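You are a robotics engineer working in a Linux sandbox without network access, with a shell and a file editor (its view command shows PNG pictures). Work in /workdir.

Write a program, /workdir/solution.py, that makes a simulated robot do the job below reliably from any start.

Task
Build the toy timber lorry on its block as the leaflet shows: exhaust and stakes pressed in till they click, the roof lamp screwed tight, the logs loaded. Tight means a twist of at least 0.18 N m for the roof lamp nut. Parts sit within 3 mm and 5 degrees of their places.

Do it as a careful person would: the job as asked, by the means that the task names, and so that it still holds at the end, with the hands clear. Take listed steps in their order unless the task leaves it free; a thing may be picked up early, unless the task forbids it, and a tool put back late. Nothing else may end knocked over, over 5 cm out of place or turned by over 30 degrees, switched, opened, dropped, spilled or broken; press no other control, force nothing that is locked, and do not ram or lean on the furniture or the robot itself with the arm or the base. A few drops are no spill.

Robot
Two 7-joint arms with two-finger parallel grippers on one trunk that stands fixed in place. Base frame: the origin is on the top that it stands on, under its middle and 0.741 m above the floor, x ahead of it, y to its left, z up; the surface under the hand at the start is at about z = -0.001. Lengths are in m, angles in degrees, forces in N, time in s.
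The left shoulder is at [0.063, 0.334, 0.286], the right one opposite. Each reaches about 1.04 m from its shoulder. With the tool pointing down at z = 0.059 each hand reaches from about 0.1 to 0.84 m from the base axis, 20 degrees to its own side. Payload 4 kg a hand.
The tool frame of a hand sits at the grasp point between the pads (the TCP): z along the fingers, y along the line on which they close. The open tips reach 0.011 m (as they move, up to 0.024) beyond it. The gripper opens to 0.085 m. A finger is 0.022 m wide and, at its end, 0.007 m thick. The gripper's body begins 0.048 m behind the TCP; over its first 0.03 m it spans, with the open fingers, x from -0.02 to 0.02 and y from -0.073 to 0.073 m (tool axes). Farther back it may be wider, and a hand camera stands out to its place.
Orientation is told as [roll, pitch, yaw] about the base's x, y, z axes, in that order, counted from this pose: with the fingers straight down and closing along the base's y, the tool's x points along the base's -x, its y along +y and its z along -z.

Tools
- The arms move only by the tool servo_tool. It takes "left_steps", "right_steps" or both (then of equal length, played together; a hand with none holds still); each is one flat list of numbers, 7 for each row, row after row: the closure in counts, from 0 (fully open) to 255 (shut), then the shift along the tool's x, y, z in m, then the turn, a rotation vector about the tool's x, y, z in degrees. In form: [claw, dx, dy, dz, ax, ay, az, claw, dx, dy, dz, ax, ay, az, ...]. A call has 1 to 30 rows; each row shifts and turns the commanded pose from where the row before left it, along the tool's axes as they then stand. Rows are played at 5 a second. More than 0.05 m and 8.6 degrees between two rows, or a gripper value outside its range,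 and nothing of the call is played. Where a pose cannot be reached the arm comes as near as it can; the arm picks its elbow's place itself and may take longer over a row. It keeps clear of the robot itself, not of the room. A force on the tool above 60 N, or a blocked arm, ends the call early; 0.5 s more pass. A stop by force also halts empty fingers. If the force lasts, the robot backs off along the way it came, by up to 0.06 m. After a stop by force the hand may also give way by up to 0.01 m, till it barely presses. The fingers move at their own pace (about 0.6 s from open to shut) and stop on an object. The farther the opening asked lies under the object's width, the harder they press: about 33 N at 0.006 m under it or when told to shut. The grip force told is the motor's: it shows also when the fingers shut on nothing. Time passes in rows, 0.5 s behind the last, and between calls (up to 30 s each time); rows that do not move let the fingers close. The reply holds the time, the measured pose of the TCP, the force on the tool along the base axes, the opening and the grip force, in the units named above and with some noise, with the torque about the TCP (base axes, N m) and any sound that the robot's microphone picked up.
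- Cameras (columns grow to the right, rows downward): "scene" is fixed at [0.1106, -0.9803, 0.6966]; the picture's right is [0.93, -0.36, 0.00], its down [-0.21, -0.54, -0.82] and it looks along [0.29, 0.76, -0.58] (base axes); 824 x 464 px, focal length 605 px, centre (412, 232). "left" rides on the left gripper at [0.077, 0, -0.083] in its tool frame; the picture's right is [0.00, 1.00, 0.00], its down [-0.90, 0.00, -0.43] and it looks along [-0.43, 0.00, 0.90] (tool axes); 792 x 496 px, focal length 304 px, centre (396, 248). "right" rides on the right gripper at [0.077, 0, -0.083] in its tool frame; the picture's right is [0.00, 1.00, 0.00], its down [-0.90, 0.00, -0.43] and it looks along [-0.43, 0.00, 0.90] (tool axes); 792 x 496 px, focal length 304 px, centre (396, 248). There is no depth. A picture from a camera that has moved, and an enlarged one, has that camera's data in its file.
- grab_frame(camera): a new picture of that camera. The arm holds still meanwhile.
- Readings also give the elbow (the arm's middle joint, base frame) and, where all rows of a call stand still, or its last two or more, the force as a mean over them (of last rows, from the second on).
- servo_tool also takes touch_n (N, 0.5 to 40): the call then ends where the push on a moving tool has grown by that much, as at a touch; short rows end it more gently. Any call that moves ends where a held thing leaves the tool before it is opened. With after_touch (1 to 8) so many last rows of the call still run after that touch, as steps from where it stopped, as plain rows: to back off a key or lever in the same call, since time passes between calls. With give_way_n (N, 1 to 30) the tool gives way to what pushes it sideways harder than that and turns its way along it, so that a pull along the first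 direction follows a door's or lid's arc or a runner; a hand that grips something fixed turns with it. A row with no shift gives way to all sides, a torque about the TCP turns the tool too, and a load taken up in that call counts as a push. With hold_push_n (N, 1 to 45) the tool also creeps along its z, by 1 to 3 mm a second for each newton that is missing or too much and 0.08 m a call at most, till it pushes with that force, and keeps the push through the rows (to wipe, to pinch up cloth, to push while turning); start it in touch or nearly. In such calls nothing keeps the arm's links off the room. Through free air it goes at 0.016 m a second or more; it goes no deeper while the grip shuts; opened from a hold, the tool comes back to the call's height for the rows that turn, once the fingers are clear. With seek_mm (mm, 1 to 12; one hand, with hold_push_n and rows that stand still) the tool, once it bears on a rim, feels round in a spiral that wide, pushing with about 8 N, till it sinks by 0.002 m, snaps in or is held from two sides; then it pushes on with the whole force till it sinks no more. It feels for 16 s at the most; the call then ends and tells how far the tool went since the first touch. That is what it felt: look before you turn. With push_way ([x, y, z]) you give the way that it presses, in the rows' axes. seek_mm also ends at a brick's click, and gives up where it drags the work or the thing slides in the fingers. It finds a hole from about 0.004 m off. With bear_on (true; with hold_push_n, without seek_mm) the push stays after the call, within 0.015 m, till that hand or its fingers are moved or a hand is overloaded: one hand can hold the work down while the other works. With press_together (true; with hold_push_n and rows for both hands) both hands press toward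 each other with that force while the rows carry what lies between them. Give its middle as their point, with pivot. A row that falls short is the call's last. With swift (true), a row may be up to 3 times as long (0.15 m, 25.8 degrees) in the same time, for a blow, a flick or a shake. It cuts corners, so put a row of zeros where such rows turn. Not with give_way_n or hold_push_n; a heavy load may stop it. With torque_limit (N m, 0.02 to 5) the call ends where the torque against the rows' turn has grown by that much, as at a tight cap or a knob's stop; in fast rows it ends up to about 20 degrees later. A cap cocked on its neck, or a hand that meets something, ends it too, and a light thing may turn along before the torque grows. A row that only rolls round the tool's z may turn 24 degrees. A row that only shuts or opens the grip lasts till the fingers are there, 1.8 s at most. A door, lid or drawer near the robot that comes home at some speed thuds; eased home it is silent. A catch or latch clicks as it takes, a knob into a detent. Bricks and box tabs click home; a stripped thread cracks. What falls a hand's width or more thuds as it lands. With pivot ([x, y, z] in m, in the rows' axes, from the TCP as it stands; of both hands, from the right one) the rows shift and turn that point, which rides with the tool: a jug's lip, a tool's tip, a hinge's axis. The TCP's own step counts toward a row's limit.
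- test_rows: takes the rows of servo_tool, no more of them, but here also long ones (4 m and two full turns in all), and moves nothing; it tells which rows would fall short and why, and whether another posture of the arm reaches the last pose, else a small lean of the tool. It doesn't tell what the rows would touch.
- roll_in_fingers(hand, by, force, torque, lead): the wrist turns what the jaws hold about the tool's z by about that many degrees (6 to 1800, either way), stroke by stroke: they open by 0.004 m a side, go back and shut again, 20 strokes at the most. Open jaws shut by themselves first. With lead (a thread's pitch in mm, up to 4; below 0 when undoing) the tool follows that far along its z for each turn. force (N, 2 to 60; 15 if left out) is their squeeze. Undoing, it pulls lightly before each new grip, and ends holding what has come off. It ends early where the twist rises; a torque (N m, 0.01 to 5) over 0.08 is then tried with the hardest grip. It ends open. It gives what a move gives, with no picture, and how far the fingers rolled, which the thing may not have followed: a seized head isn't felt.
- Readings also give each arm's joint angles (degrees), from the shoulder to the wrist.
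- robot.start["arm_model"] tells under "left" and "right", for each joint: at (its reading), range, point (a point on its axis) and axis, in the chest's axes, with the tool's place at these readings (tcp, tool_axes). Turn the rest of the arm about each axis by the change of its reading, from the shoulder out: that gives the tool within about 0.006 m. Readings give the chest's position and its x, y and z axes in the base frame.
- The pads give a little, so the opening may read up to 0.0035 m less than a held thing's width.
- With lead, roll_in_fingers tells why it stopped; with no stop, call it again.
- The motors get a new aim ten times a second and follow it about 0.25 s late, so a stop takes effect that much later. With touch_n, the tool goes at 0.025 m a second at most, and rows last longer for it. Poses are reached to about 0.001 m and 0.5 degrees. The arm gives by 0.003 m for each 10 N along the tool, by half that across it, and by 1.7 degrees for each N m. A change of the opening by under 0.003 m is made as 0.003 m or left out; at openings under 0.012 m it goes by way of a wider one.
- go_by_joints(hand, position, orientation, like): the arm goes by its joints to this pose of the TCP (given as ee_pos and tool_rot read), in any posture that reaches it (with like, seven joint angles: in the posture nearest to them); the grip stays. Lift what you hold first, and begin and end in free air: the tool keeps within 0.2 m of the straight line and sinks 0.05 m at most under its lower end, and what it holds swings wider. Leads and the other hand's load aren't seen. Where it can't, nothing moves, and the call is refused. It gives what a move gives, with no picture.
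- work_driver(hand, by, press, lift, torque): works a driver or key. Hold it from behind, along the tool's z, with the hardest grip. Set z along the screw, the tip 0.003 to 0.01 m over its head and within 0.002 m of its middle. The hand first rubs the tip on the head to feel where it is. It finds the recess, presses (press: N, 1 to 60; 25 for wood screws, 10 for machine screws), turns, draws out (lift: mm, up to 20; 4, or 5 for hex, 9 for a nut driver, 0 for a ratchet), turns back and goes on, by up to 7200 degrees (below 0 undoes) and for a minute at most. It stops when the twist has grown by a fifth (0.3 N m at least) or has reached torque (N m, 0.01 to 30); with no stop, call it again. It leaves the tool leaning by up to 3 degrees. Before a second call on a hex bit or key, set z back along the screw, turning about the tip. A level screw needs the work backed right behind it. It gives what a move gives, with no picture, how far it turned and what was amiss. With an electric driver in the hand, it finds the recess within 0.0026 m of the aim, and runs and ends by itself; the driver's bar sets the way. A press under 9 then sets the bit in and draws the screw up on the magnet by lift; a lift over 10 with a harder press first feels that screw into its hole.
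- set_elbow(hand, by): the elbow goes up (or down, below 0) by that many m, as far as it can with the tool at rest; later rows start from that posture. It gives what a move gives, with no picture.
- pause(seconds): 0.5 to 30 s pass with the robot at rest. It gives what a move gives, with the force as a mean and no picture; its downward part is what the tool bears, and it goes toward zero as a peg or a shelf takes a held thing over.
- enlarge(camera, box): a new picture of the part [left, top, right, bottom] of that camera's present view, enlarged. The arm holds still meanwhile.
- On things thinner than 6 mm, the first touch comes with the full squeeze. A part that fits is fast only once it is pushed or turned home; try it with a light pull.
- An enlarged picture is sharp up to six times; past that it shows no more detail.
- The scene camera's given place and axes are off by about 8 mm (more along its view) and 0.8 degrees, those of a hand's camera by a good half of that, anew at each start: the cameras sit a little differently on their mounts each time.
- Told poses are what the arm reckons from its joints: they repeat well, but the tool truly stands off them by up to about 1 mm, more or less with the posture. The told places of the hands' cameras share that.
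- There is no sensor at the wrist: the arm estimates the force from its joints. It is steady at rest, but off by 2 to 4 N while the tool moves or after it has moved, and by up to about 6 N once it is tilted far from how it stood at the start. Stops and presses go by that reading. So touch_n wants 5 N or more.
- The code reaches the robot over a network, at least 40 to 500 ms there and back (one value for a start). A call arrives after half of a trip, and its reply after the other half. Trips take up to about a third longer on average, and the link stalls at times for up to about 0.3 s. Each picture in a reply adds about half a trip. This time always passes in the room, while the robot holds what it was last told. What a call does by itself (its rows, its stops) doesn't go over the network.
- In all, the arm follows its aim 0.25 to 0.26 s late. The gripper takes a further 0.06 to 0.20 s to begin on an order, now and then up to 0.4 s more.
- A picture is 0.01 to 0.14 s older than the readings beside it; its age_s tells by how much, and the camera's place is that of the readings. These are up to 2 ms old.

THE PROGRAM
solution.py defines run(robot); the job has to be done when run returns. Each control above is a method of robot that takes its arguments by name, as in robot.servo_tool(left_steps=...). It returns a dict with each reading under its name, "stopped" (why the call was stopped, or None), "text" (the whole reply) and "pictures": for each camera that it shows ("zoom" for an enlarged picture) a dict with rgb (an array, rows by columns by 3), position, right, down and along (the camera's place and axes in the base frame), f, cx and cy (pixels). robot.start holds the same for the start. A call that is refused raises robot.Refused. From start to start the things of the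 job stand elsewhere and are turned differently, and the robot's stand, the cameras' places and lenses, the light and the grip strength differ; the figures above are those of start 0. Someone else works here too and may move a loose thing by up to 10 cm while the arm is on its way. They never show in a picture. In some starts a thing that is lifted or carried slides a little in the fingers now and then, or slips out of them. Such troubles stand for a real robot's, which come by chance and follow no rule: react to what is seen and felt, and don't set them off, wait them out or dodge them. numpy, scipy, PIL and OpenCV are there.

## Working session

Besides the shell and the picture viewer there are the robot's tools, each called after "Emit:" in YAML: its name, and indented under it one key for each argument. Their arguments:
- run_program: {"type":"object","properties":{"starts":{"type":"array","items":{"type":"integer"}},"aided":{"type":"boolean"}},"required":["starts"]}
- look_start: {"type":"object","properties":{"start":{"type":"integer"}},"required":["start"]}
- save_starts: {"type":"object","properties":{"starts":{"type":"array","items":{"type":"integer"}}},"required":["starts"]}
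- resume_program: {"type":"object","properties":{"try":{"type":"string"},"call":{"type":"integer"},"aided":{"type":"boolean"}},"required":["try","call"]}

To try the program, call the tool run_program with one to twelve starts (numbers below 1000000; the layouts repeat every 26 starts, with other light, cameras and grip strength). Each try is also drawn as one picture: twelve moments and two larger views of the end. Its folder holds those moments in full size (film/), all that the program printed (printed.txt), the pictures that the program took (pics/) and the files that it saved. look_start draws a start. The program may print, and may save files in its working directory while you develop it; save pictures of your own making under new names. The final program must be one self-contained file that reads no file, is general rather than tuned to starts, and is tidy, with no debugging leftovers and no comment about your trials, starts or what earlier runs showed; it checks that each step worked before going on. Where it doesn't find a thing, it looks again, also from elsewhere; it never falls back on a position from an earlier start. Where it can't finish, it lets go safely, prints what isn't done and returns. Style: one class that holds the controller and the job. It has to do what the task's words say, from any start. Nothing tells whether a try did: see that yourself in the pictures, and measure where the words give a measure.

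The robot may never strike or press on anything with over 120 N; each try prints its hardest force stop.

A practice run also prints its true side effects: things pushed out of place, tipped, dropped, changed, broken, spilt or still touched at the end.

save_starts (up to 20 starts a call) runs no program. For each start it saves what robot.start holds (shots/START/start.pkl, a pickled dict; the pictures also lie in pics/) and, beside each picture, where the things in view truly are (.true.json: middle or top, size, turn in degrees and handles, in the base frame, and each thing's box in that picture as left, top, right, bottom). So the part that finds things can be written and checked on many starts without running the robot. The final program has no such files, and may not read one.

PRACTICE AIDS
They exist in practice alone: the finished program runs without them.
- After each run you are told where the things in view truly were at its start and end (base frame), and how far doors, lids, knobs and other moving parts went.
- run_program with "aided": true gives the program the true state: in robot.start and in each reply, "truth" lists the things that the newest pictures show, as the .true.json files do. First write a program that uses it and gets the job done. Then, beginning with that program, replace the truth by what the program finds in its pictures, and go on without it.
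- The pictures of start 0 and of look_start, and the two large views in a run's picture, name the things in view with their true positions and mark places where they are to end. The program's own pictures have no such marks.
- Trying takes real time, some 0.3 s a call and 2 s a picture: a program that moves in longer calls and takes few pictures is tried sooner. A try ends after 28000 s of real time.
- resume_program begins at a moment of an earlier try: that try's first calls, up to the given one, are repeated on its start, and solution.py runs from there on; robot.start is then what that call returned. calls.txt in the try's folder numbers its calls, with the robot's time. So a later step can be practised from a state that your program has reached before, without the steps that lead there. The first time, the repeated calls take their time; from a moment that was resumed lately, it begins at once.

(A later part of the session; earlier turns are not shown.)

```bash
cd /workdir/dev/src; cat 40_arm* 50_board* 55_grips*
```

```text
# ---------------------------------------------------------------- the arms' geometry

DOWN = np.diag([-1.0, 1.0, -1.0, 1.0])
JOINT_LIMITS = np.array([168, 120, 170, 141, 160, 111, 169])


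def tool_pose(place, yaw=0.0, pitch=0.0, roll=0.0):
    """The tool's pose from its place and the angles that the robot tells."""
    return pose_of(Rotation.from_euler("xyz", (roll, pitch, yaw), degrees=True).as_matrix(), place) @ DOWN


def aloft(tool):
    """The tool pose raised, where need be, to a height that clears the work and the leaflet."""
    return raised(tool, max(0.34 - tool[2, 3], 0))


def backed(tool, by):
    """The tool drawn back as nearly upward as it can go without sweeping the pads across what lies between them."""
    return shift(*by * unit(Z - tool[:3, 1] * tool[2, 1])) @ tool


def make_arm(model, chest):
    """The arm's joint axes, joint points and tool pose with all joints at zero."""
    axes, points = unit(np.array(model["axis"], float)), np.array(model["point"], float) + chest
    tool = pose_of(Rotation.from_matrix(np.array(model["tool_axes"]).T).as_matrix(), np.add(model["tcp"], chest))
    for i, angle in enumerate(model["at"]):
        back = shift(*points[i]) @ turn(axes[i], -angle) @ shift(*-points[i])
        axes[i:], points[i:], tool = axes[i:] @ back[:3, :3].T, apply(back, points[i:]), back @ tool
    return SimpleNamespace(axes=axes, points=points, tool=tool)


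def forward(arm, joints):
    """The tool's pose at these joint angles."""
    pose = np.eye(4)
    for axis, point, angle in zip(arm.axes, arm.points, joints):
        pose = pose @ shift(*point) @ turn(axis, angle) @ shift(*-point)
    return pose @ arm.tool


def elbow_and_wrist(arm, tool):
    """Where the raised elbow and the wrist are for a tool pose."""
    shoulder = np.r_[arm.points[0, :2], arm.points[1, 2]]
    upper, fore = np.diff(arm.points[[1, 3, 5], 2])
    wrist = apply(tool, Z * (arm.points[5, 2] - arm.tool[2, 3]))
    way, apart = unit(wrist - shoulder), np.linalg.norm(wrist - shoulder)
    along = (apart ** 2 + upper ** 2 - fore ** 2) / (2 * apart)
    return shoulder + way * along + unit(Z - way * way[2]) * np.sqrt(max(upper ** 2 - along ** 2, 0)), wrist


def posture(arm, tools):
    """Joint angles, with the elbow up, for tool poses, and the margin in degrees to the joints' ends and the robot's posts."""
    tools = np.asarray(tools)
    shoulder, elbow, wrist = arm.points[[1, 3, 5]]
    upper, fore, aside = elbow[2] - shoulder[2], wrist[2] - elbow[2], wrist[1] - arm.points[0, 1]
    sense = np.sign(arm.axes.sum(axis=1))
    to_wrist = tools[..., :3, 3] - tools[..., :3, 2] * (arm.tool[2, 3] - wrist[2]) - (*arm.points[0, :2], shoulder[2])
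    out = np.sqrt(np.maximum((to_wrist[..., :2] ** 2).sum(axis=-1) - aside ** 2, 1e-6))
    swing = np.arctan2(to_wrist[..., 1], to_wrist[..., 0]) - np.arctan2(aside, out)
    cosine = (out ** 2 + to_wrist[..., 2] ** 2 - upper ** 2 - fore ** 2) / (2 * upper * fore)
    bend = np.arccos(np.clip(cosine, -1, 1))
    lean = np.arctan2(out, to_wrist[..., 2]) - np.arctan2(fore * np.sin(bend), upper + fore * np.cos(bend))
    forearm = Rotation.from_euler("ZY", np.stack([swing, lean + bend], axis=-1).reshape(-1, 2)).as_matrix()
    rest = forearm.reshape(tools[..., :3, :3].shape).swapaxes(-1, -2) @ tools[..., :3, :3] @ arm.tool[:3, :3].T
    joints = np.degrees(np.stack([swing, lean, 0 * lean, bend, np.arctan2(rest[..., 1, 2], rest[..., 0, 2]),
                                  np.arccos(np.clip(rest[..., 2, 2], -1, 1)),
                                  np.arctan2(rest[..., 2, 1], -rest[..., 2, 0])], axis=-1)) * sense
    margin = (JOINT_LIMITS - np.abs(joints)).min(axis=-1)
    for post, radius in ((MAST, 0.1), (arm.points[0, :2] * (1, -1), 0.125)):
        to_post, stretch = post - arm.points[0, :2], to_wrist[..., :2]
        nearest = stretch * np.clip(stretch @ to_post / (stretch ** 2).sum(axis=-1), 0, 1)[..., None]
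        margin = np.minimum(margin, (np.linalg.norm(nearest - to_post, axis=-1) - radius) / (4 * MM))
    return joints, np.minimum(margin, np.minimum(np.degrees(bend) - 18, np.abs(joints[..., 5]) - 14))


def strain(joints, margin):
    """A cost for postures near the joints' ends or folded up over the shoulder."""
    return np.maximum(25 - margin, 0) / 12 + np.maximum(5 - joints[..., 1], 0) / 15


# ---------------------------------------------------------------- finding things in pictures

def locate_board(views):
    """The rough pose of the green board, whichever way round, and how well the views bear it out."""
    cell = 0.01
    ground = grid(np.arange(-0.2, 1.2, cell), np.arange(-0.9, 0.9, cell), [0.01])
    green, seen = np.zeros((2, len(ground)), np.float32)
    for view in views:
        visible = in_sight(view, ground)
        dark_green = np.log(colours_at(view, ground[visible]) + 3) @ (-1, 1.15, -0.3) + 0.725
        green[visible] += np.clip(dark_green / 0.08, -1, 1)
        seen[visible] += 1
    evidence = (green / np.maximum(seen, 1)).reshape(140, -1)
    around = grid(*[np.arange(-50, 51) * cell] * 2, [0])
    best = (-np.inf, None)
    for yaw in range(-180, 0, 3):
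        beyond = (np.abs(apply(turn(Z, -yaw), around)[:, :2]) - BOARD_SIZE / 2).max(axis=1)
        kernel = np.select([beyond < -0.05, beyond < 0, beyond < 0.05], [0.25, 1, -1]).reshape(101, 101)
        scores = cv2.filter2D(evidence, -1, kernel / kernel[kernel > 0].sum(), borderType=cv2.BORDER_CONSTANT).ravel()
        scores[ground[:, 0] < 0.15] = -1
        if scores.max() > best[0]:
            best = (scores.max(), shift(*ground[scores.argmax()]) @ turn(Z, yaw))
    return best[::-1]


def best_match(shape, poses, shifts, views, slack, others=(), most=80):
    """The best of the poses, each tried with every shift, and its score."""
    scores = np.array([match(shape, pose, shifts, views, slack, others, most) for pose in poses])
    i, j = np.unravel_index(scores.argmax(), scores.shape)
    return shift(*shifts[j]) @ poses[i], scores[i, j]


def square(reach, step, heights=(0,)):
    """Level shifts up to the reach, at each of the heights."""
    ticks = np.arange(-round(reach / step), round(reach / step) + 1) * step
    return grid(ticks, ticks, heights)


def fit_board(rough, views):
    fits = []
    for way in (0, 180):
        poses = [rough @ turn(Z, way + angle) for angle in range(-3, 4)]
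        start = best_match(BOARD, poses, square(0.03, 5 * MM, (-0.01, 0, 0.01)), views, 5 * MM)[0]
        fits.append(fit(BOARD, start, views, [0.02, 0.02, 0.01, 0.01, 0.01, 2], reach=8 * MM))
    return max(fits, key=lambda found: found.share)


def fit_leaflet(board, views):
    """The leaflet leans back behind the board."""
    poses = [board @ shift(0, 0.21, -7 * MM) @ turn(Z, angle) @ turn(X, 60.4) for angle in range(-16, 17, 2)]
    start = best_match(LEAFLET, poses, square(0.09, 6 * MM), views, 5 * MM, most=120)[0]
    return fit(LEAFLET, start, views, [0.02, 0.02, 2 * MM, 1, 0.01, 3], reach=8 * MM, axes=board)


def hues_at(view, points):
    return np.log(colours_at(view, points) + 3) @ HUES


def note_backdrop(view, board, others):
    """Notes in the view the hues of the board's green and of the table."""
    spots = square(0.6, 0.012)
    beyond = (np.abs(spots[:, :2]) - BOARD_SIZE / 2).max(axis=1)
    spots = apply(board, spots)
    seen = in_sight(view, spots, others)
    mat, table = (hues_at(view, spots[seen & part]) for part in (beyond < -0.01, (beyond > 0.02) & (beyond < 0.2)))
    usual = np.array([0.6, 0.27, 0.15])
    view.table = np.median(table, axis=0) if len(table) > 30 else None
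    if len(mat) > 30:
        view.mat = np.median(mat[mat[:, 1] <= np.percentile(mat[:, 1], 40)], axis=0)
    else:
        view.mat = (np.median(np.log(view.rgb[::8, ::8] + 3), axis=(0, 1)) @ HUES if view.table is None else view.table) - usual
    view.table = view.mat + usual if view.table is None else view.table


def likeness(view, points, paints):
    """How likely it is, by the colour alone, that the view shows one of the paints at the points."""
    hues = hues_at(view, points) - view.mat
    classes = dict(PAINTS, mat=((0, 0, 0), (0.3, 0.04, 0.05)), table=(view.table - view.mat, (0.15, 0.04, 0.06)))
    density = {name: (1 + (((hues - mean) / spread) ** 2).sum(axis=1) / 6) ** -4.5 / np.prod(spread)
               for name, (mean, spread) in classes.items()}
    own = sum(density[name] for name in paints if name in density)
    return own / (own + density["mat"] + density["table"] + 0.3 * sum(density.values()) - 0.3 * own + 0.3)


def main_paints(kind):
    return {"wheel set": ["tyre", "cream"], "cab": ["red", "cream"]}.get(kind, SHAPES[kind].paint[:1])


def resting(shape, face):
    """The shape's pose when it lies on that face, with its heart over the origin."""
    x, y, _ = apply(face, shape.heart)
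    return shift(-x, -y, -apply(face, shape.box)[:, 2].min()) @ face


def footprint(shape, pose, cell):
    """The cells that the shape covers as seen from above."""
    spots = square(shape.size * 1.3 + 0.02, cell)
    return np.uint8(np.isfinite(top_of([(shape, pose)], spots))).reshape(round(len(spots) ** 0.5), -1)


def edge_field(image):
    """Two planes that tell the doubled direction of the image's edges, each edge with a strength near 1."""
    gx, gy = (cv2.Sobel(np.float32(image), cv2.CV_32F, dx, 1 - dx, scale=1 / 8).reshape(*image.shape[:2], -1) for dx in (1, 0))
    field = ((gx + 1j * gy) ** 2).sum(axis=2)
    field /= np.abs(field) + 0.04 ** 2
    return np.stack([field.real, field.imag])


def correlate(image, kernel):
    return cv2.filter2D(image, -1, np.float32(kernel), borderType=cv2.BORDER_CONSTANT)


def perches(shape, pose, spots, spot):
    """How a part at a spot may lie: level and, where the ground has a step, leaning on that."""
    near = spots[np.linalg.norm(spots[..., :2] - spot[:2], axis=2) < 0.8 * shape.size + 5 * MM]
    low, step = near[:, 2].min(), np.ptp(near[:, 2])
    if not 5 * MM < step < 0.016:
        return [shift(*spot)]
    uphill = unit((near[:, 2] - near[:, 2].mean()) @ (near - spot) * (1, 1, 0))
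    lean = np.degrees(np.arctan2(step, 0.75 * np.ptp(apply(pose, shape.box) @ uphill)))
    height = apply(pose, shape.heart)[2]
    return [shift(*spot), shift(*spot[:2], low + 0.65 * step + height) @ turn(np.cross(uphill, Z), lean) @ shift(z=-height)]


def propose(kind, face, views, spots, others, most):
    """Rough poses at which the colours and edges in the views suggest a part that lies on this face."""
    shape, rest, size = SHAPES[kind], resting(SHAPES[kind], face), spots.shape[:2]
    points = spots.reshape(-1, 3) + apply(rest, shape.heart) * Z
    clues, count = np.zeros((3, len(points)), np.float32), np.zeros(len(points), np.float32)
    for view in views:
        seen = in_sight(view, points, others)
        clues[0, seen] += likeness(view, points[seen], main_paints(kind))
        clues[1:, seen] += edge_field(np.log(colours_at(view, points) + 3).reshape(*size, 3)).reshape(2, -1)[:, seen]
        count[seen] += 1
    chances, *edges = (clues / np.maximum(count, 1)).reshape(3, *size)
    cell = np.linalg.norm(spots[0, 1, :2] - spots[0, 0, :2])
    upright = kind in SPINS and abs(face[2, :3] @ SPINS[kind]) > 0.9
    yaws, scores = [0] if upright else np.arange(0, 180, 4 if shape.size > 0.1 else 6 if shape.size > 0.05 else 15), []
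    for yaw in yaws:
        inside = footprint(shape, turn(Z, yaw) @ rest, cell)
        rim, border = cv2.dilate(inside, np.ones((9, 9))) - cv2.dilate(inside, np.ones((3, 3))), edge_field(inside)
        scores.append(np.maximum(correlate(chances, inside / inside.sum() - 0.8 * rim / rim.sum()), 0)
                      + 0.5 * sum(map(correlate, edges, border / np.hypot(*border).sum())))
    scores = np.array(scores)
    best, found = scores.max(axis=0), []
    while len(found) < most and best.max() > 0.1:
        i, j = np.unravel_index(best.argmax(), best.shape)
        yaw = yaws[scores[:, i, j].argmax()]
        found.append((best[i, j], perches(shape, turn(Z, yaw) @ rest, spots, spots[i, j]), yaw, rest))
        best[np.linalg.norm(spots[..., :2] - spots[i, j, :2], axis=2) < np.clip(0.6 * shape.size, 0.02, 0.04)] = 0
    return found


def painted(view, shape, pose, others, ticks, grow):
    """Points on the shape that the view shows, their paints, and the area that each stands for."""
    eye, (pixels, depths) = view.camera[:3, 3], project(view, apply(pose, shape.box))
    rays = rays_through(view, grid(*np.linspace(pixels.min(axis=0), pixels.max(axis=0), ticks).T))
    depth, solid = cast(shape, apply(inverse(pose), eye), rays @ pose[:3, :3], grow)
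    points, paints = eye + rays[depth < 9] * depth[depth < 9, None], shape.paint[solid[depth < 9]]
    seen = in_sight(view, points, others)
    return points[seen], paints[seen], np.ptp(pixels, axis=0).prod() * (depths.mean() / view.f / ticks) ** 2


def colouring(shape, pose, views, others):
    """How well the colours in the views suit the shape at this pose, from 0 to 1."""
    chances = [np.zeros(1)]
    for view in views:
        points, paints, _ = painted(view, shape, pose, others, 24, -0.5 * MM)
        chances += [likeness(view, points[paints == paint], [paint]) for paint in PAINTS if paint in paints]
    return np.concatenate(chances).mean()


def rating(shape, found, views, others):
    """Rates a fit by edges and colours together. Edges that run on beyond the ends of a log belong to something else."""
    value = found.share + 0.5 * min(colouring(shape, found.pose, views, others), 0.5)
    if shape is SHAPES["log"]:
        here, *slid = match(shape, found.pose, np.outer((0, -0.025, 0.025), found.pose[:3, 0]), views, 0.5 * MM, others)
        value -= 3 * max(np.mean(slid) / (here + 1e-6) - 0.77, 0)
    return value


def red_misfit(shape, pose, views, others):
    """The area in square mm over which the views show plain red where the shape has none, or not even a pale red where it has."""
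    misfit = 0.0
    for view in views if "red" in shape.paint else []:
        points, paints, area = painted(view, shape, pose, others, 48, 0.0)
        redness = hues_at(view, points)[:, 1] - view.mat[1]
        misfit += np.where(np.isin(paints, ("red", "hole")), redness < 0.27, redness > 0.45).sum() * area / MM ** 2
    return misfit


def showing(views, shape, pose, most=3):
    """The views that show the shape best."""
    shown = [(in_sight(view, apply(pose, shape.box)).mean() * (1 + 0.2 * view.f / project(view, pose[:3, 3])[1] * MM), i)
             for i, view in enumerate(views)]
    return [views[i] for share, i in sorted(shown, reverse=True)[:most] if share > 0.3]


def examine(kind, proposal, views, others):
    """Fits a proposal to the edges, each way round, and rates it by edges and colours together."""
    shape, (_, places, yaw, rest) = SHAPES[kind], proposal
    views = showing(views, shape, places[0] @ turn(Z, yaw) @ rest)
    if not views:
        return None
    sides = np.ptp(apply(rest, shape.box)[:, :2], axis=0)
    upright = kind in SPINS and abs(rest[2, :3] @ SPINS[kind]) > 0.9
    ways = [0] if upright or kind in LOOSE_FITS else range(0, 360, 90 if sides.max() < 1.4 * sides.min() else 180)
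    turns = [0] if upright else np.arange(-3, 4) * (2 if shape.size > 0.1 else 4 if shape.size > 0.05 else 10)
    shifts = square(np.clip(0.33 * shape.size, 9 * MM, 0.024), 2.5 * MM)
    starts = [best_match(shape, [place @ turn(Z, yaw + way + angle) @ rest for angle in turns], shifts, views, 3 * MM, others)
              for way in ways for place in places]
    if max(score for _, score in starts) < 0.4:
        return None
    fits = [fit(shape, pose, views, [6 * MM, 6 * MM, 3 * MM, 8, 8, 10], others) for pose, score in starts
            if score > max(score for _, score in starts) - 0.12]
    best = max(fits, key=lambda found: found.support)
    best.rating = rating(shape, best, views, others)
    return best


def apart(shape, pose, poses):
    """Whether a part at the pose leaves room for its like at the other poses."""
    core = np.r_[[shape.heart], shape.bulges[:, :3]]
    return all(np.linalg.norm(points[0] - shape.heart) > 0.011 and (distance(shape, points) < 0).mean() < 0.2
               for points in (apply(inverse(other) @ pose, core) for other in poses))


def detect(kind, count, views, spots, others, taken=(), hints=()):
    """Up to so many parts of a kind, at the hinted poses or over a grid of spots, apart from the poses already taken."""
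    shape, found = SHAPES[kind], []
    for pose in hints:
        one = fit(shape, pose, showing(views, shape, pose) or views[:1], [3 * MM, 3 * MM, 0.3 * MM, 0.3, 0.3, 1], others)
        one.rating, one.hint = rating(shape, one, views, others), 1
        if one.rating > 0.9 and apart(shape, one.pose, taken) and len(found) < count:
            found.append(one)
    if len(found) == count:
        return found
    for faces, sure in ((RESTS[kind][:1], 1.0), (RESTS[kind][1:], 1.05)):
        proposals = [(face, proposal) for face in faces
                     for proposal in propose(kind, FACES[face], views, spots, others, count + len(taken) + 11)]
        proposals = sorted(proposals, key=lambda pair: -pair[1][0])[:count + len(taken) + max(11, 3 * len(faces))]
        for rank, (face, proposal) in enumerate(proposals):
            if sum(one.rating > sure for one in found) >= count and (
                    rank > count + 2 or proposal[0] < 0.7 * min(one.hint for one in found)):
                break
            one = examine(kind, proposal, views, others)
            if one and apart(shape, one.pose, taken):
                one.rating, one.hint = one.rating - (0.15 if shape.size > 0.1 else 0.03) * (face > 0), proposal[0]
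                ranked, found = sorted(found + [one], key=lambda other: -other.rating), []
                for other in ranked:
                    if len(found) < count and apart(shape, other.pose, [kept.pose for kept in found]):
                        found.append(other)
        if sum(one.rating > 1.0 for one in found) >= count and kind != "nut":
            break
    return [one for one in found if one.rating > 0.72]


def tumbled(kind, views, spot, others):
    """The best fit of a part that may lean any way on the things around a spot.

    For each of many attitudes, the colours tell where in space the part might be, and the edges choose among these places.
    """
    shape, cell, dice = SHAPES[kind], 5 * MM, np.random.default_rng(0)
    points = spot + grid(range(-32, 32), range(-32, 32), range(-2, 30)) * cell
    chances, count = np.zeros((2, len(points)), np.float32)
    alike = [body for body in others if np.isin(body[0].paint, main_paints(kind)).any()]
    for view in views:
        seen = in_sight(view, points, others)
        telling = in_sight(view, 2 * points[seen] - view.camera[:3, 3], alike)
        chances[seen] += likeness(view, points[seen], main_paints(kind)) * np.where(telling, 1, 0.4)
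        count[seen] += 1
    chances = np.pad((chances / np.maximum(count, 1.5)).reshape(64, 64, 32) ** 2, 32)
    core = dice.uniform(shape.low, shape.high, (1000, 3))
    core = core[distance(shape, core) < -MM][:40] - shape.heart

    def placed(attitude):
        scores = sum(chances[i:i + 64, j:j + 64, k:k + 32] for i, j, k in np.round(attitude.apply(core) / cell).astype(int) + 32)
        best = np.argpartition(-scores.ravel(), (0, 400))[:400]
        pose = pose_of(attitude.as_matrix(), points[best[0]] - attitude.apply(shape.heart))
        scores = 0.5 * scores.ravel()[best] / len(core) + match(shape, pose, points[best] - points[best[0]], views, 4 * MM)
        return scores.max(), shift(*points[best[scores.argmax()]] - points[best[0]]) @ pose

    def ranked(attitudes):
        return [pose for _, pose in sorted(map(placed, attitudes), key=lambda pair: -pair[0])]

    fits, twins = [], [pose for other, pose in others if other is shape]
    for pose in ranked(Rotation.from_quat(dice.normal(size=(300 if kind in SPINS else 700, 4))))[:10]:
        for spread in (0.2, 0.1, 0.05):
            nudges = Rotation.from_rotvec(np.r_[np.zeros((1, 3)), dice.normal(0, spread, (15, 3))])
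            pose = ranked(nudges * Rotation.from_matrix(pose[:3, :3]))[0]
        pose = best_match(shape, look_alikes(kind, pose), square(4 * MM, 2 * MM, np.arange(-2, 3) * 2 * MM), views, 2 * MM, others)[0]
        fits.append(fit(shape, pose, views, [6 * MM] * 3 + [10] * 3, others))
        fits[-1].rating = rating(shape, fits[-1], views, others) * apart(shape, fits[-1].pose, twins)
    return max(fits, key=lambda found: found.rating)


# ---------------------------------------------------------------- grips and steps

# Where a part can be pinched: the point between the pads, the closing line, the width there, how far the fingertips
# may reach beyond the point (best first) and a cost. Lengths are in mm. A makeshift only serves to lay the part anew.
MAKESHIFT = 10
PINCHES = {
    "underframe": [((5, 0, 11), Y, 40, (6, 2), 0), ((-10, 0, 11), Y, 40, (6, 2), 0.7), ((5, 0, 11), Z, 22, (6,), 2),
                   ((50, 0, 55), X, 8, (9, 4), MAKESHIFT)] + [((x, 0, 11), Y, 40, (6, 2), MAKESHIFT) for x in (-56, -98, 94)],
    "wheel set": [((0, 37.85, 15), Y, 13.3, (5.5, 3.5), 0), ((0, 37.85, 0), X, 46, (4,), 6), ((0, 0, 0), X, 8, (9, 5), MAKESHIFT)],
    "deck": [((x, 0, 6), Y, 58, (3.5, 1.5), cost) for x, cost in ((16, 1), (21, 0.5), (27, 0), (11, 1.5), (-25, 4))]
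            + [((x, 0, 6), Y, 58, (3.5, 1.5), MAKESHIFT + abs(x) / 30) for x in (-100, -60, 65, 100)],
    "exhaust": [((0, 0, 38), Y, 14, (9, 2.5), 0), ((0, 0, 38), Z, 76, (3,), MAKESHIFT)],
    "bonnet": [((0, 0, 14), Y, 43.9, (5, 1, -3), 0), ((0.5, 0, 14), X, 44.9, (5, 1, -3), 2), ((0, 0, 13.9), Z, 27.8, (5, -3), 2)],
    "cab": [((0, 0, 32), Y, 57.2, (4, -3), 0), ((0, 0, 32), X, 53.3, (4, -3), 2), ((0, 0, 27), Z, 54, (3, -4), 2)],
    "nut": [((0, 0, 7.5), Y, 30, (5, 3), 0), ((0, 0, 10), Y, 30, (3,), 1), ((0, 0, 13), Y, 30, (4,), MAKESHIFT)],
    "stake": [((0, 0, 33), Y, 12, (9, 2.5), 0), ((0, 0, 25), Z, 50, (3,), MAKESHIFT), ((0, 0, 18), Y, 12, (9, 2.5), MAKESHIFT)],
    "log": [((x, 0, 0), Y, 16.3, (5.3, 3, 1.8), cost) for x, cost in ((0, 0), (12, 1), (40, MAKESHIFT))],
}

# The leaflet's steps: the part, the part that takes it, its place on the block, and how deep it goes in (mm).
STEPS = ([("underframe", "block", (0, 0, 30), 9)] + [("wheel set", "underframe", (x, 0, 45), 14) for x in (72, -30, -82)]
         + [("deck", "underframe", (0, 0, 52), 77), ("exhaust", "deck", (9, -19, 54), 10), ("bonnet", "deck", (96, 0, 64), 9),
            ("cab", "deck", (45.5, 0, 64), 65), ("nut", "cab", (50, 0, 118), 11)]
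         + [("stake", "deck", (x, y, 54), 10) for x, y in STAKE_HOLES]
         + [("log", "deck", place, 40) for place in ((-57, -8, 72.2), (-57, 8, 72.2), (-57, 0, 86.2))])
PRESS_FITS, LOOSE_FITS, UPRIGHTS = ("exhaust", "stake"), ("wheel set", "log"), ("exhaust", "stake", "nut")
THREAD, PITCH, TWIST = 12 * MM, 1.5 * MM, 0.26
ORIGINS = {"block": (0, 0, 0), **{kind: place for kind, _, place, _ in STEPS}}
SOCKETS = {"stake": [shift(x * MM, -0.095, 2 * MM) for x in (185.5, 229.5, 273.5, 317.5)],
           "exhaust": [shift(-0.3005, 0.1215, 2 * MM)]}


@lru_cache
def grips_of(kind):
    """The tool poses, in a part's own axes, at which it can be held, with their widths and costs."""
    grips = []
    for point, closing, width, reaches, cost in PINCHES[kind]:
        ahead = -X if closing is Z else -Z
        straight = pose_of(np.c_[np.cross(closing, ahead), closing, ahead], np.array(point) * MM)
        for tilt, flip, rank, aside in grid(range(0, 360, 15), (0, 180), range(len(reaches)), (0, -8, 8)):
            if aside == 0 or tilt % 90:
                pose = straight @ turn(Y, tilt) @ turn(Z, flip) @ shift(aside * MM, 0, reaches[rank] * MM - finger_reach(width * MM))
                grips.append((pose, width * MM, cost + 0.6 * rank + 1.5 * (aside != 0) + 0.4 * (tilt != 0)))
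    return SimpleNamespace(**dict(zip(("poses", "widths", "costs"), map(np.array, zip(*grips)))))


@lru_cache
def symmetries(kind):
    """The turns that leave a part as it is."""
    spins = [turn(SPINS[kind], angle) for angle in range(0, 360, 10)] if kind in SPINS else [np.eye(4)]
    return np.array(spins + [spin @ turn(Z, 180) for spin in spins if kind in LOOSE_FITS])


@lru_cache
def skin_of(kind):
    """Points that outline a part."""
    shape = SHAPES[kind]
    return np.r_[shape.edge[evenly(len(shape.edge), 150)], shape.bulges[::4, :3]]


def holds(thing, tools, width):
    """Whether both pads get a good hold of the part, at each of an array of tool poses."""
    pads = grid((-8 * MM, 0, 8 * MM), (-width / 2, width / 2), [finger_reach(width) - 4.5 * MM], [1])
    points = (pads @ (inverse(thing.pose) @ tools).transpose(0, 2, 1))[..., :3]
    return distance(thing.shape, points.reshape(-1, 3)).reshape(-1, 3, 2).min(axis=1).max(axis=1) < 1.5 * MM


def unspun(kind, pose, like):
    """The same pose of a round part, spun to come as near as it can to another pose."""
    if kind not in SPINS:
        return pose
    return pose @ turn(SPINS[kind], np.degrees(rotvec(inverse(pose) @ like) @ SPINS[kind]))


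def levelled(kind, pose):
    """The same pose of a round part, spun so that one of its own axes lies level."""
    if kind not in SPINS or abs(pose[2, :3] @ SPINS[kind]) > 0.999:
        return pose
    across = X if SPINS[kind] is Y else Y
    angle = np.degrees(np.arctan2(-pose[2, :3] @ across, pose[2, :3] @ np.cross(SPINS[kind], across)))
    return pose @ turn(SPINS[kind], (angle + 90) % 180 - 90)


def squared(kind, pose):
    """The pose of a part, tipped about its heart until one of its own axes is upright."""
    pose = levelled(kind, pose)
    up = np.abs(pose[2, :3]).argmax()
    axis, heart = np.cross(pose[:3, up] * np.sign(pose[2, up]), Z), apply(pose, SHAPES[kind].heart)
    return shift(*heart) @ turn(unit(axis), np.degrees(np.arcsin(np.linalg.norm(axis)))) @ shift(*-heart) @ pose


def look_alikes(kind, pose):
    """The poses that a part's outline alone does not tell from this one."""
    quarters, over = [turn(Z, angle) for angle in (0, 90, 180, 270)], [np.eye(4), turn(Y, 180)]
    turns = {"nut": over + [turn(Y, 90), turn(Y, -90), turn(X, 90), turn(X, -90)], "stake": over, "exhaust": over,
             "block": quarters[::2], "underframe": quarters[::2], "deck": [a @ b for a in over for b in quarters[::2]],
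             "bonnet": [a @ b for a in over for b in quarters], "cab": [a @ b for a in FACES for b in quarters]}
    centre = shift(0, 0, 6 * MM) if kind == "deck" else shift(*SHAPES[kind].centre)
    return [pose @ centre @ one @ inverse(centre) for one in turns.get(kind, [np.eye(4)])]


def merged(placed):
    """One shape made of (shape, place) pairs."""
    whole = SimpleNamespace(**{name: np.concatenate([getattr(shape, name) for shape, _ in placed])
                               for name in ("half", "radial", "radius", "paint", "along")})
    whole.middle, whole.edge = (np.vstack([getattr(shape, name) + place for shape, place in placed]) for name in ("middle", "edge"))
    whole.bulges = np.vstack([shape.bulges + np.r_[place, np.zeros(11)] for shape, place in placed])
    return with_bounds(whole)
```

```bash
cd /workdir/dev/src; cat 60_base*
```

```text
# ---------------------------------------------------------------- the controller

HANDS = {"left": 1, "right": -1}
OPEN = 0.0853
MIDDLE = np.array([0.45, 0.0, 0.0])
PICTURE = np.array([792, 496])
SIGHT = np.array([-np.sin(np.radians(9)), 0, np.cos(np.radians(9))])


class Trouble(Exception):
    """A step went wrong; the job may try it again."""


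class Unreached(Trouble):
    """The arm could not take up a pose."""


class LorryBuilder:
    def __init__(self, robot):
        self.robot, self.reading = robot, robot.start
        self.arms = {hand: make_arm(robot.start["arm_model"][hand], robot.start["chest position"]) for hand in HANDS}
        self.claws, self.aims = dict.fromkeys(HANDS, 0), {hand: self.tool(hand) for hand in HANDS}
        self.told_mounts = {hand: inverse(self.tool(hand)) @ camera_of(robot.start["pictures"][hand]) for hand in HANDS}
        self.mounts = dict(self.told_mounts)
        self.lenses = {hand: robot.start["pictures"][hand]["f"] for hand in HANDS}
        self.parked = set()
        self.fixtures = [(STAND, np.eye(4)), (TABLE, shift(z=0.28))]
        self.things, self.held, self.heard, self.trouble = [], None, "", ""
        self.steps = [SimpleNamespace(kind=kind, host=host, place=np.array(place) * MM, depth=depth * MM, part=None, doubt=None)
                      for kind, host, place, depth in STEPS]
        self.board, self.floor, self.avoided, self.block_lost = None, [], [], False

    # ------------------------------------------------------------ readings and moves

    def command(self, name, **arguments):
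        try:
            reply = getattr(self.robot, name)(**arguments)
        except self.robot.Refused as refusal:
            raise Unreached(str(refusal)) from refusal
        if "left_ee_pos" in reply:
            self.reading = reply
        if "hand" in arguments:
            self.aims[arguments["hand"]] = self.tool(arguments["hand"])
        self.heard += " ".join(row for row in reply["text"].splitlines() if row.startswith("heard"))
        self.log_call(name, arguments, reply)  #DBG
        return reply

    def tool(self, hand):
        roll, pitch, yaw = self.reading[hand + "_tool_rot"]
        return tool_pose(self.reading[hand + "_ee_pos"], yaw, pitch, roll)

    def width(self, hand):
        return self.reading[hand + "_width"]

    def joints(self, hand):
        return np.array(self.reading[hand + "_joint angles"], float)

    def set_fingers(self, hand, width):
        self.claws[hand] = int(np.clip(round(255 * (1 - width / OPEN)), 0, 255))
        self.command("servo_tool", **{hand + "_steps": [self.claws[hand]] + [0] * 6})

    def follow(self, hand, poses, stride=0.035, swing=7.5, **options):
        """Moves the tool straight from pose to pose, in rows no longer than the stride, and tells why it stopped."""
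        path, rows = [self.aims[hand]], []
        for pose in poses:
            metres, degrees = offset(pose, path[-1])
            count = int(max(metres / stride, degrees / swing) + 0.999) or 1
            step = difference(pose, path[-1]) / count
            for _ in range(count):
                path.append(nudged(path[-1], step))
                row = inverse(path[-2]) @ path[-1]
                rows.append([self.claws[hand], *row[:3, 3], *np.degrees(rotvec(row))])
        for first in range(0, len(rows), 30):
            stopped = self.command("servo_tool", **{hand + "_steps": np.ravel(rows[first:first + 30]).tolist()}, **options)["stopped"]
            self.note_aim(hand, path[first:first + 31], stopped)
            if stopped or not self.arrived(hand, path[first:first + 31][-1], 0.025, 8):
                return stopped or "fell short"
        return None

    def note_aim(self, hand, path, stopped):
        """Keeps track of the commanded pose, from which the next rows count; the measured one scatters about it."""
        aim, tool = path[-1], self.tool(hand)
        if stopped and "row's line" in stopped:
            poses = [nudged(a, t * difference(b, a)) for a, b in zip(path, path[1:]) for t in np.arange(1, 6) / 5]
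            aim = min(poses, key=lambda pose: np.linalg.norm(pose[:3, 3] - tool[:3, 3]))
        elif stopped:
            aim = tool
        metres, degrees = offset(aim, tool)
        pressing = np.linalg.norm(self.reading[hand + "_contact_force"]) > 4
        if not pressing:
            aim = nudged(aim, difference(tool, aim) * (0.25 if metres < 2.5 * MM and degrees < 1.5 else 1))
        self.aims[hand] = aim

    def arrived(self, hand, goal, metres=4 * MM, degrees=2.0):
        return all(np.less(offset(self.tool(hand), goal), (metres, degrees)))

    def unwind(self, hand, goal):
        """Takes the arm by its joints, in short legs and high up, to the elbow-up posture for a pose."""
        first, last = self.joints(hand), posture(self.arms[hand], goal)[0]
        legs = np.linspace(first, last, int(np.abs(last - first).max() / 70) + 2)[1:]
        for joints, pose in zip(legs, [forward(self.arms[hand], joints) for joints in legs[:-1]] + [goal]):
            angles = Rotation.from_matrix((pose @ DOWN)[:3, :3]).as_euler("xyz", degrees=True)
            self.command("go_by_joints", hand=hand, position=aloft(pose)[:3, 3].tolist(), orientation=angles.tolist(),
                         like=joints.tolist())

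    def raise_elbow(self, hand):
        if elbow_and_wrist(self.arms[hand], self.tool(hand))[0][2] - self.reading[hand + "_elbow"][2] > 0.012:
            self.command("set_elbow", hand=hand, by=0.3)

    def bodies(self, *without):
        """Everything known that stands about, as (shape, pose) pairs."""
        return self.fixtures + [(thing.shape, thing.pose) for thing in self.things
                                if thing is not self.held and all(thing is not other for other in without)]

    def load(self, hand):
        """Points, in the tool's axes, that outline what the hand holds."""
        return apply(self.held.in_hand, skin_of(self.held.kind)) if self.held and self.held.hand == hand else None

    def room_for(self, hand, tool, width, bodies, load=None, far=0.03):
        """The least gap that the hand, its forearm and a load, given in the tool's axes, leave to the bodies."""
        model = hand_model(round(width / MM))
        elbow, wrist = elbow_and_wrist(self.arms[hand], tool)
        links = np.r_[np.linspace(apply(tool, -0.24 * Z), wrist, 3), np.linspace(wrist, elbow, 7)[1:5]]
        own = model.points if load is None else np.r_[model.points, load]
        radii = np.r_[model.radii, np.zeros(len(own) - len(model.radii)), np.full(len(links), 0.05)]
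        return clearance(np.r_[apply(tool, own), links], radii, bodies, far)

    def route(self, hand, goal):
        """Poses that lead past the robot's posts and over everything else to above the goal."""
        arm, start = self.arms[hand], self.tool(hand)
        first, last = posture(arm, [start, goal])[0]
        first[6] += 360 * round((self.joints(hand)[6] - first[6]) / 360)
        count = int(max(np.abs(last - first).max() / 6.5, offset(goal, start)[0] / 0.03)) + 2
        poses = [start] + [forward(arm, joints) for joints in np.linspace(first, last, count)[1:-1]] + [goal]
        heights = np.linspace(start[2, 3], goal[2, 3], count)
        stand, *bodies = self.bodies()

        def room(i, obstacles):
            return self.room_for(hand, raised(poses[i], heights[i] - poses[i][2, 3]), self.width(hand), obstacles, self.load(hand))

        for i in range(1, count - 1):
            while room(i, [stand]) < 0.02 and poses[i][0, 3] < 0.35:
                poses[i] = shift(0.01) @ poses[i]
            while room(i, bodies) < 0.02 and heights[i] < 0.5:
                heights[i] += 0.015
        heights = np.maximum(heights, np.maximum(np.r_[heights[1:], 0], np.r_[0, heights[:-1]]))
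        heights = np.minimum(np.maximum.accumulate(heights), np.maximum.accumulate(heights[::-1])[::-1])
        return [raised(pose, height - pose[2, 3]) for pose, height in zip(poses, heights)]

    def travel(self, hand, goal):
        """Takes the hand to a pose in free air, with the other hand out of the way."""
        self.park(next(other for other in HANDS if other != hand))
        self.parked.discard(hand)
        self.fly(hand, goal)

    def fly(self, hand, goal):
        self.raise_elbow(hand)
        path = self.route(hand, goal)
        self.follow(hand, path)
        self.check_hold(hand)
        if not self.arrived(hand, path[-1], 10 * MM, 4):
            self.log("fly by joints", hand, pp(self.tool(hand)), pp(goal), self.joints(hand), posture(self.arms[hand], goal))  #DBG
            self.follow(hand, [aloft(self.tool(hand))])
            self.unwind(hand, goal)
            self.check_hold(hand)
            if not self.arrived(hand, aloft(goal), 10 * MM, 4):
                raise Unreached("the arm does not get there")
        if not self.arrived(hand, goal):
            self.follow(hand, [goal], 0.02)
        self.check_hold(hand)
        if not self.arrived(hand, goal, 6 * MM, 3):
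            raise Unreached("the arm does not get there")

    def park(self, hand):
        if hand not in self.parked:
            rest = tool_pose((0.33, 0.62 * HANDS[hand], 0.35), 180 + 45 * HANDS[hand])
            self.fly(hand, rest)
            if abs(self.joints(hand)[2]) > 30:
                self.unwind(hand, rest)
            self.parked.add(hand)

    # ------------------------------------------------------------ pictures

    def enlarge(self, hand, left, top, wide):
        wide = min(wide, PICTURE[0])
        size = PICTURE * wide / PICTURE[0]
        corner = np.clip((left, top), 0, PICTURE - size)
        return self.command("enlarge", camera=hand, box=np.r_[corner, corner + size].tolist())["pictures"]["zoom"]

    def photograph(self, hand, points=None):
        """A view from the hand's camera, enlarged so far that it just shows the points."""
        if points is None:
            picture = self.enlarge(hand, 172, 0, 448)
        else:
            lens = SimpleNamespace(camera=self.tool(hand) @ self.mounts[hand], f=self.lenses[hand], middle=PICTURE / 2)
            pixels = np.clip(project(lens, points)[0], 0, PICTURE)
            size = PICTURE * max((np.ptp(pixels, axis=0) / PICTURE).max(), 1 / 6)
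            picture = self.enlarge(hand, *(pixels.min(axis=0) + pixels.max(axis=0) - size) / 2, size[0])
        tool = camera_of(picture) @ inverse(self.told_mounts[hand])
        view = make_view(picture, tool @ self.mounts[hand], [(hand_model(round(self.width(hand) / MM)), tool)])
        view.tool = tool
        if self.floor:
            note_backdrop(view, self.board, self.fixtures[:2])
        self.log_view(hand, picture, view)  #DBG
        return view

    def settle(self):
        self.command("pause", seconds=0.6)

    def calibrate(self, hand):
        """Finds how the camera truly sits on the hand from the look of the finger pads."""
        self.set_fingers(hand, 0.079)
        self.settle()
        picture = self.enlarge(hand, 216, 215, 360)
        self.log_pads(hand, picture)  #DBG
        self.told_mounts[hand] = inverse(self.tool(hand)) @ camera_of(picture)
        pads, view = pads_shape(self.width(hand)), make_view(picture, self.told_mounts[hand])
        shifts = grid(*[np.arange(-18, 19, 1.5) * MM] * 3)
        scores = match(pads, np.eye(4), shifts, [view], 1.2 * MM)
        fits = [fit(pads, shift(*shifts[i]), [view], [0.01] * 3 + [0.6] * 3, reach=2 * MM) for i in np.argsort(-scores)[:3]]
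        best = max(fits, key=lambda found: found.share)
        self.log("pads", hand, difference(best.pose, np.eye(4)) * ([1e3] * 3 + [57.3] * 3), best.share, scores.max())  #DBG
        self.mounts[hand] = inverse(best.pose) @ self.told_mounts[hand]

    def viewpoint(self, target, span, way=-Z, hands=HANDS):
        """A hand and a tool pose whose camera sees the target from the span, as nearly along the way as can be."""
        angles = grid((-25, 0, 25), (-35, -20, -5, 9, 25, 40), range(0, 360, 15))
        tools = np.tile(np.eye(4), (len(angles), 1, 1))
        tools[:, :3, :3] = Rotation.from_euler("xyz", angles, degrees=True).as_matrix() @ DOWN[:3, :3]
        sights = tools[:, :3, :3] @ SIGHT
        tools[:, :3, 3] = target - span * sights - tools[:, :3, :3] @ self.mounts["left"][:3, 3]
        options = []
        for hand in hands:
            joints, margin = posture(self.arms[hand], tools)
            cost = (np.degrees(np.arccos(np.clip(sights @ way, -1, 1))) / 12 + np.abs(joints - self.joints(hand)).max(axis=1) / 90
                    + strain(joints, margin) + 0.5 * (hand in self.parked))
            options += [(cost[i], hand, i) for i in np.flatnonzero(margin > 6)]
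        bodies = self.bodies()
        for _, hand, i in sorted(options):
            eye = target - span * sights[i]
            if self.room_for(hand, tools[i], self.width(hand), bodies) > 0.02 and not any(
                    cast(shape, apply(inverse(pose), eye), (target - eye)[None] @ pose[:3, :3])[0][0] < 1 - 0.05 / span
                    for shape, pose in bodies if shape is not TABLE):
                return hand, tools[i]
        raise Trouble("no place to look from")

    def look_at(self, target, span, points=None, **wishes):
        hand, tool = self.viewpoint(target, span, **wishes)
        self.travel(hand, tool)
        self.settle()
        return self.photograph(hand, points)

    # ------------------------------------------------------------ the survey

    def wake(self):
        """Lifts both hands above everything and sets up their cameras."""
        for hand in HANDS:
            self.follow(hand, [aloft(self.tool(hand))])
        for hand in sorted(HANDS, key=lambda h: -HANDS[h] * self.tool(h)[1, 3]):
            self.park(hand)
            self.calibrate(hand)

    def overview(self):
        """Views of the whole board and the table around it, from high up."""
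        first = [make_view(picture, camera_of(picture)) for name, picture in self.robot.start["pictures"].items()]
        for view, name in zip(first, self.robot.start["pictures"]):
            if name in HANDS:
                view.covers = [(hand_model(85), view.camera @ inverse(self.told_mounts[name]))]
        views, aims = [], []
        for _ in range(12):
            self.board, score = locate_board(first + views + views)
            self.log("board", self.board[:3, 3], np.degrees(rotvec(self.board)), score)  #DBG
            spots = [spot for spot in apply(self.board, grid((-0.32, 0, 0.32), (-0.14, 0.14), [0]))
                     if all(np.linalg.norm(spot - aim) > 0.07 for aim in aims)]
            if not spots:
                break
            aims.append(min(spots, key=lambda spot: np.linalg.norm(spot - (aims[-1] if aims else Y))))
            views.append(self.look_at(aims[-1], 0.5))
        return views

    def survey(self):
        """Finds the board, the leaflet and all the parts."""
        views = self.overview()
        board = fit_board(self.board, views)
        leaflet = fit_leaflet(board.pose, views)
        self.log("board", pp(board.pose), board.share, "leaflet", pp(inverse(board.pose) @ leaflet.pose), leaflet.share)  #DBG
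        if board.share < 0.55:
            raise Trouble("the parts board is not to be seen")
        self.board = board.pose
        self.floor = [(BOARD, self.board), (TABLE, raised(self.board, -BOARD_THICKNESS))]
        self.fixtures = [(STAND, np.eye(4)), (LEAFLET, leaflet.pose)] + self.floor
        for view in views:
            note_backdrop(view, self.board, self.fixtures[:2])
        for kind in COUNTS:
            self.discover(kind, views, self.ground(apply(self.board, corners((-0.62, -0.42, 0), (0.55, 0.45, 0)))), 0.95)

    # ------------------------------------------------------------ keeping track of the parts

    def of_kind(self, kind):
        return [thing for thing in self.things if thing.kind == kind]

    def screens(self, *without):
        """The bodies that can hide something from a camera."""
        return [body for body in self.bodies(*without) if body[0] is not TABLE]

    def ground(self, around, cell=3 * MM):
        """A grid of spots on the table and the board that spans the given points."""
        xs, ys = (np.arange(low, high, cell) for low, high in zip(around.min(axis=0)[:2], around.max(axis=0)))
        spots = grid(xs, ys, [0.0])
        lorry = [(thing.shape, thing.pose) for thing in self.things if thing.placed]
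        spots[:, 2] = np.maximum(np.minimum(top_of(self.floor, spots), self.board[2, 3]), top_of(lorry, spots))
        return spots.reshape(len(xs), len(ys), 3)

    def discover(self, kind, views, spots, sure=np.inf):
        """Adds the missing parts of a kind that the views show; a find that is not sure must stand a close look."""
        seen, hints = [thing.pose for thing in self.of_kind(kind)], [self.board @ socket for socket in SOCKETS.get(kind, [])]
        for _ in range(2):
            finds = detect(kind, self.missing(kind), views, spots, self.screens(), seen, hints) if self.missing(kind) else []
            seen += [one.pose for one in finds]
            if all([self.adopt(kind, one.pose, one.rating > sure) for one in finds]):
                break

    def missing(self, kind):
        return COUNTS[kind] - len(self.of_kind(kind))

    def adopt(self, kind, pose, sure):
        thing = SimpleNamespace(kind=kind, shape=SHAPES[kind], pose=pose, placed=False, clear=False, tries=0)
        self.things.append(thing)
        self.log("found", kind, pp(pose), sure, self.error(thing))  #DBG
        try:
            sure = sure or self.refit(thing, [self.look_at(apply(pose, thing.shape.heart), 0.2 + thing.shape.size,
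                                                           self.around(thing), way=unit(0.3 * pose[:3, 1] * (1, 1, 0) - Z))])
        except Trouble:
            sure = False
        if not sure:
            self.forget(thing)
        return sure

    def forget(self, thing):
        self.things = [other for other in self.things if other is not thing]

    def search(self, kind, near):
        """Looks for a missing part: about the given point from several sides first, then farther and farther around it."""
        missing = self.missing(kind)
        aims = [(near, 0.36, -Z)] + [(near, 0.36, unit(0.55 * turn(Z, angle)[:3, 0] - Z)) for angle in (0, 120, 240)]
        aims += [(near + 0.2 * turn(Z, angle)[:3, 0], 0.42, -Z) for angle in (0, 90, 180, 270)]
        aims += [(spot, 0.5, -Z) for spot in apply(self.board, grid((-0.42, -0.14, 0.14, 0.42), (-0.24, 0.16), [0]))]
        views = []
        for count, (aim, span, way) in enumerate(aims, 1):
            try:
                views.append(self.look_at(self.ground(np.array([aim, aim + MM]))[0, 0], span, way=way))
            except Trouble:
                continue
            self.discover(kind, views[-3:], self.ground(np.array([aim - 0.6 * span, aim + 0.6 * span])))
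            if count == 4 and self.missing(kind) == missing:
                found = tumbled(kind, views, np.r_[near[:2], self.board[2, 3]], self.screens())
                if found.rating > 0.72:
                    self.adopt(kind, found.pose, False)
            if self.missing(kind) < missing:
                return
        raise Trouble(f"the {kind} is nowhere to be seen")

    def repose(self, thing, pose, eye):
        """The nearest pose, as seen from the eye, in which a loose part would stand in its socket or rest on level ground."""
        for socket in SOCKETS.get(thing.kind, []):
            if offset(pose, self.board @ socket)[0] < 8 * MM and pose[2, 2] > 0.95:
                return shift(*pose[:2, 3], (self.board @ socket)[2, 3])
        pose = squared(thing.kind, pose)
        body, sight = apply(pose, grid(*np.linspace(thing.shape.low, thing.shape.high, 14).T)), unit(eye - pose[:3, 3])
        ground = np.percentile(top_of(self.bodies(thing), body), 72)
        return shift(*sight / max(sight[2], 0.5) * (ground - body[:, 2].min())) @ pose

    def afloat(self, thing, pose):
        """How far a part at this pose would hang over, or sink into, what is under it."""
        skin = apply(pose, skin_of(thing.kind))
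        return abs(clearance(skin, np.zeros(len(skin)), self.bodies(thing)))

    def refit(self, thing, views, reach=0.012):
        """Fits a loose part anew to close views, and notes whether they settle which way round it lies."""
        kind, shape, others, fits = thing.kind, thing.shape, self.screens(thing), []
        heart, free = apply(thing.pose, shape.heart), [6 * MM] * 3 + [10] * 3
        poses = [shift(*heart) @ turn(Z, angle * min(0.1 / shape.size, 4)) @ shift(*-heart) @ thing.pose for angle in range(-2, 3)]
        start = best_match(shape, poses, square(reach, 1.5 * MM, np.arange(-2, 3) * reach / 3), views, 2 * MM, others)[0]
        start = levelled(kind, unspun(kind, fit(shape, start, views, free, others, 3 * MM).pose, thing.pose))
        for pose in [start] if thing.clear else look_alikes(kind, start):
            found = fit(shape, pose, views, free, others, 2 * MM if pose is start else 3 * MM)
            found.share -= 0.04 * max(self.afloat(thing, found.pose) / MM - 2, 0)
            level = fit(shape, self.repose(thing, found.pose, views[-1].camera[:3, 3]), views,
                        [6 * MM, 6 * MM, 0.3 * MM, 0.02, 0.02, 10], others, 2 * MM)
            sunk = 0 if kind in SOCKETS else 0.04 * max(self.afloat(thing, level.pose) / MM - 3, 0)
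            found = level if level.share - sunk > found.share - 0.06 else found
            found.pose = levelled(kind, unspun(kind, found.pose, pose))
            found.misfit = red_misfit(shape, found.pose, views, others)
            fits.append(found)
        best, *rivals = sorted(fits, key=lambda found: found.misfit / 2 - found.support)
        twins = [other.pose for other in self.of_kind(kind) if other is not thing]
        newest = fit(shape, best.pose, views[-1:], [MM] * 3 + [1] * 3, others, 2 * MM)
        gone = newest.share < 0.3 and newest.support < -10
        self.log("refit", kind, pp(best.pose), "share %.2f new %.2f rating %.2f" % (best.share, newest.share, rating(shape, best, views, others)), [(round(f.support), round(f.misfit)) for f in [best] + rivals[:4]], self.error(thing, best.pose))  #DBG
        if gone or rating(shape, best, views, others) < 0.72 or not apart(shape, best.pose, twins):
            return False

        def beaten(rival):
            same_up = rival.pose[:3, 2] @ best.pose[:3, 2] > 0.95
            if offset(unspun(kind, rival.pose, best.pose), best.pose)[1] < 18 or rival.misfit - best.misfit > 50:
                return True
            return best.support - rival.support > (4 if kind in SPINS else 9) and not (same_up and "red" in shape.paint)

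        thing.pose, thing.clear = best.pose, all(map(beaten, rivals))
        return True

    def around(self, thing, margin=0.02):
        return apply(thing.pose, corners(thing.shape.low - margin, thing.shape.high + margin))

    def lose(self, thing, near):
        self.forget(thing)
        self.search(thing.kind, near)

    def locate(self, thing, views, reach=0.012):
        """Refits a loose part; one that has gone is searched for."""
        if not self.refit(thing, views, reach):
            self.lose(thing, thing.pose[:3, 3])
            raise Trouble(f"the {thing.kind} is not where it was")

    def inspect(self, thing, views=()):
        """Looks at a part from several sides, until it is plain which way round it lies."""
        views, front = list(views), np.degrees(np.arctan2(thing.pose[1, 0], thing.pose[0, 0]))
        for turns in (35, 200, 110, 290):
            way = unit(-Z - 0.65 * turn(Z, front + turns)[:3, 0])
            views.append(self.look_at(apply(thing.pose, thing.shape.heart), max(0.22, 2.6 * thing.shape.size),
                                      self.around(thing), way=way))
            self.locate(thing, views)
            if thing.clear and len(views) > 1:
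                return
        thing.clear = True
```

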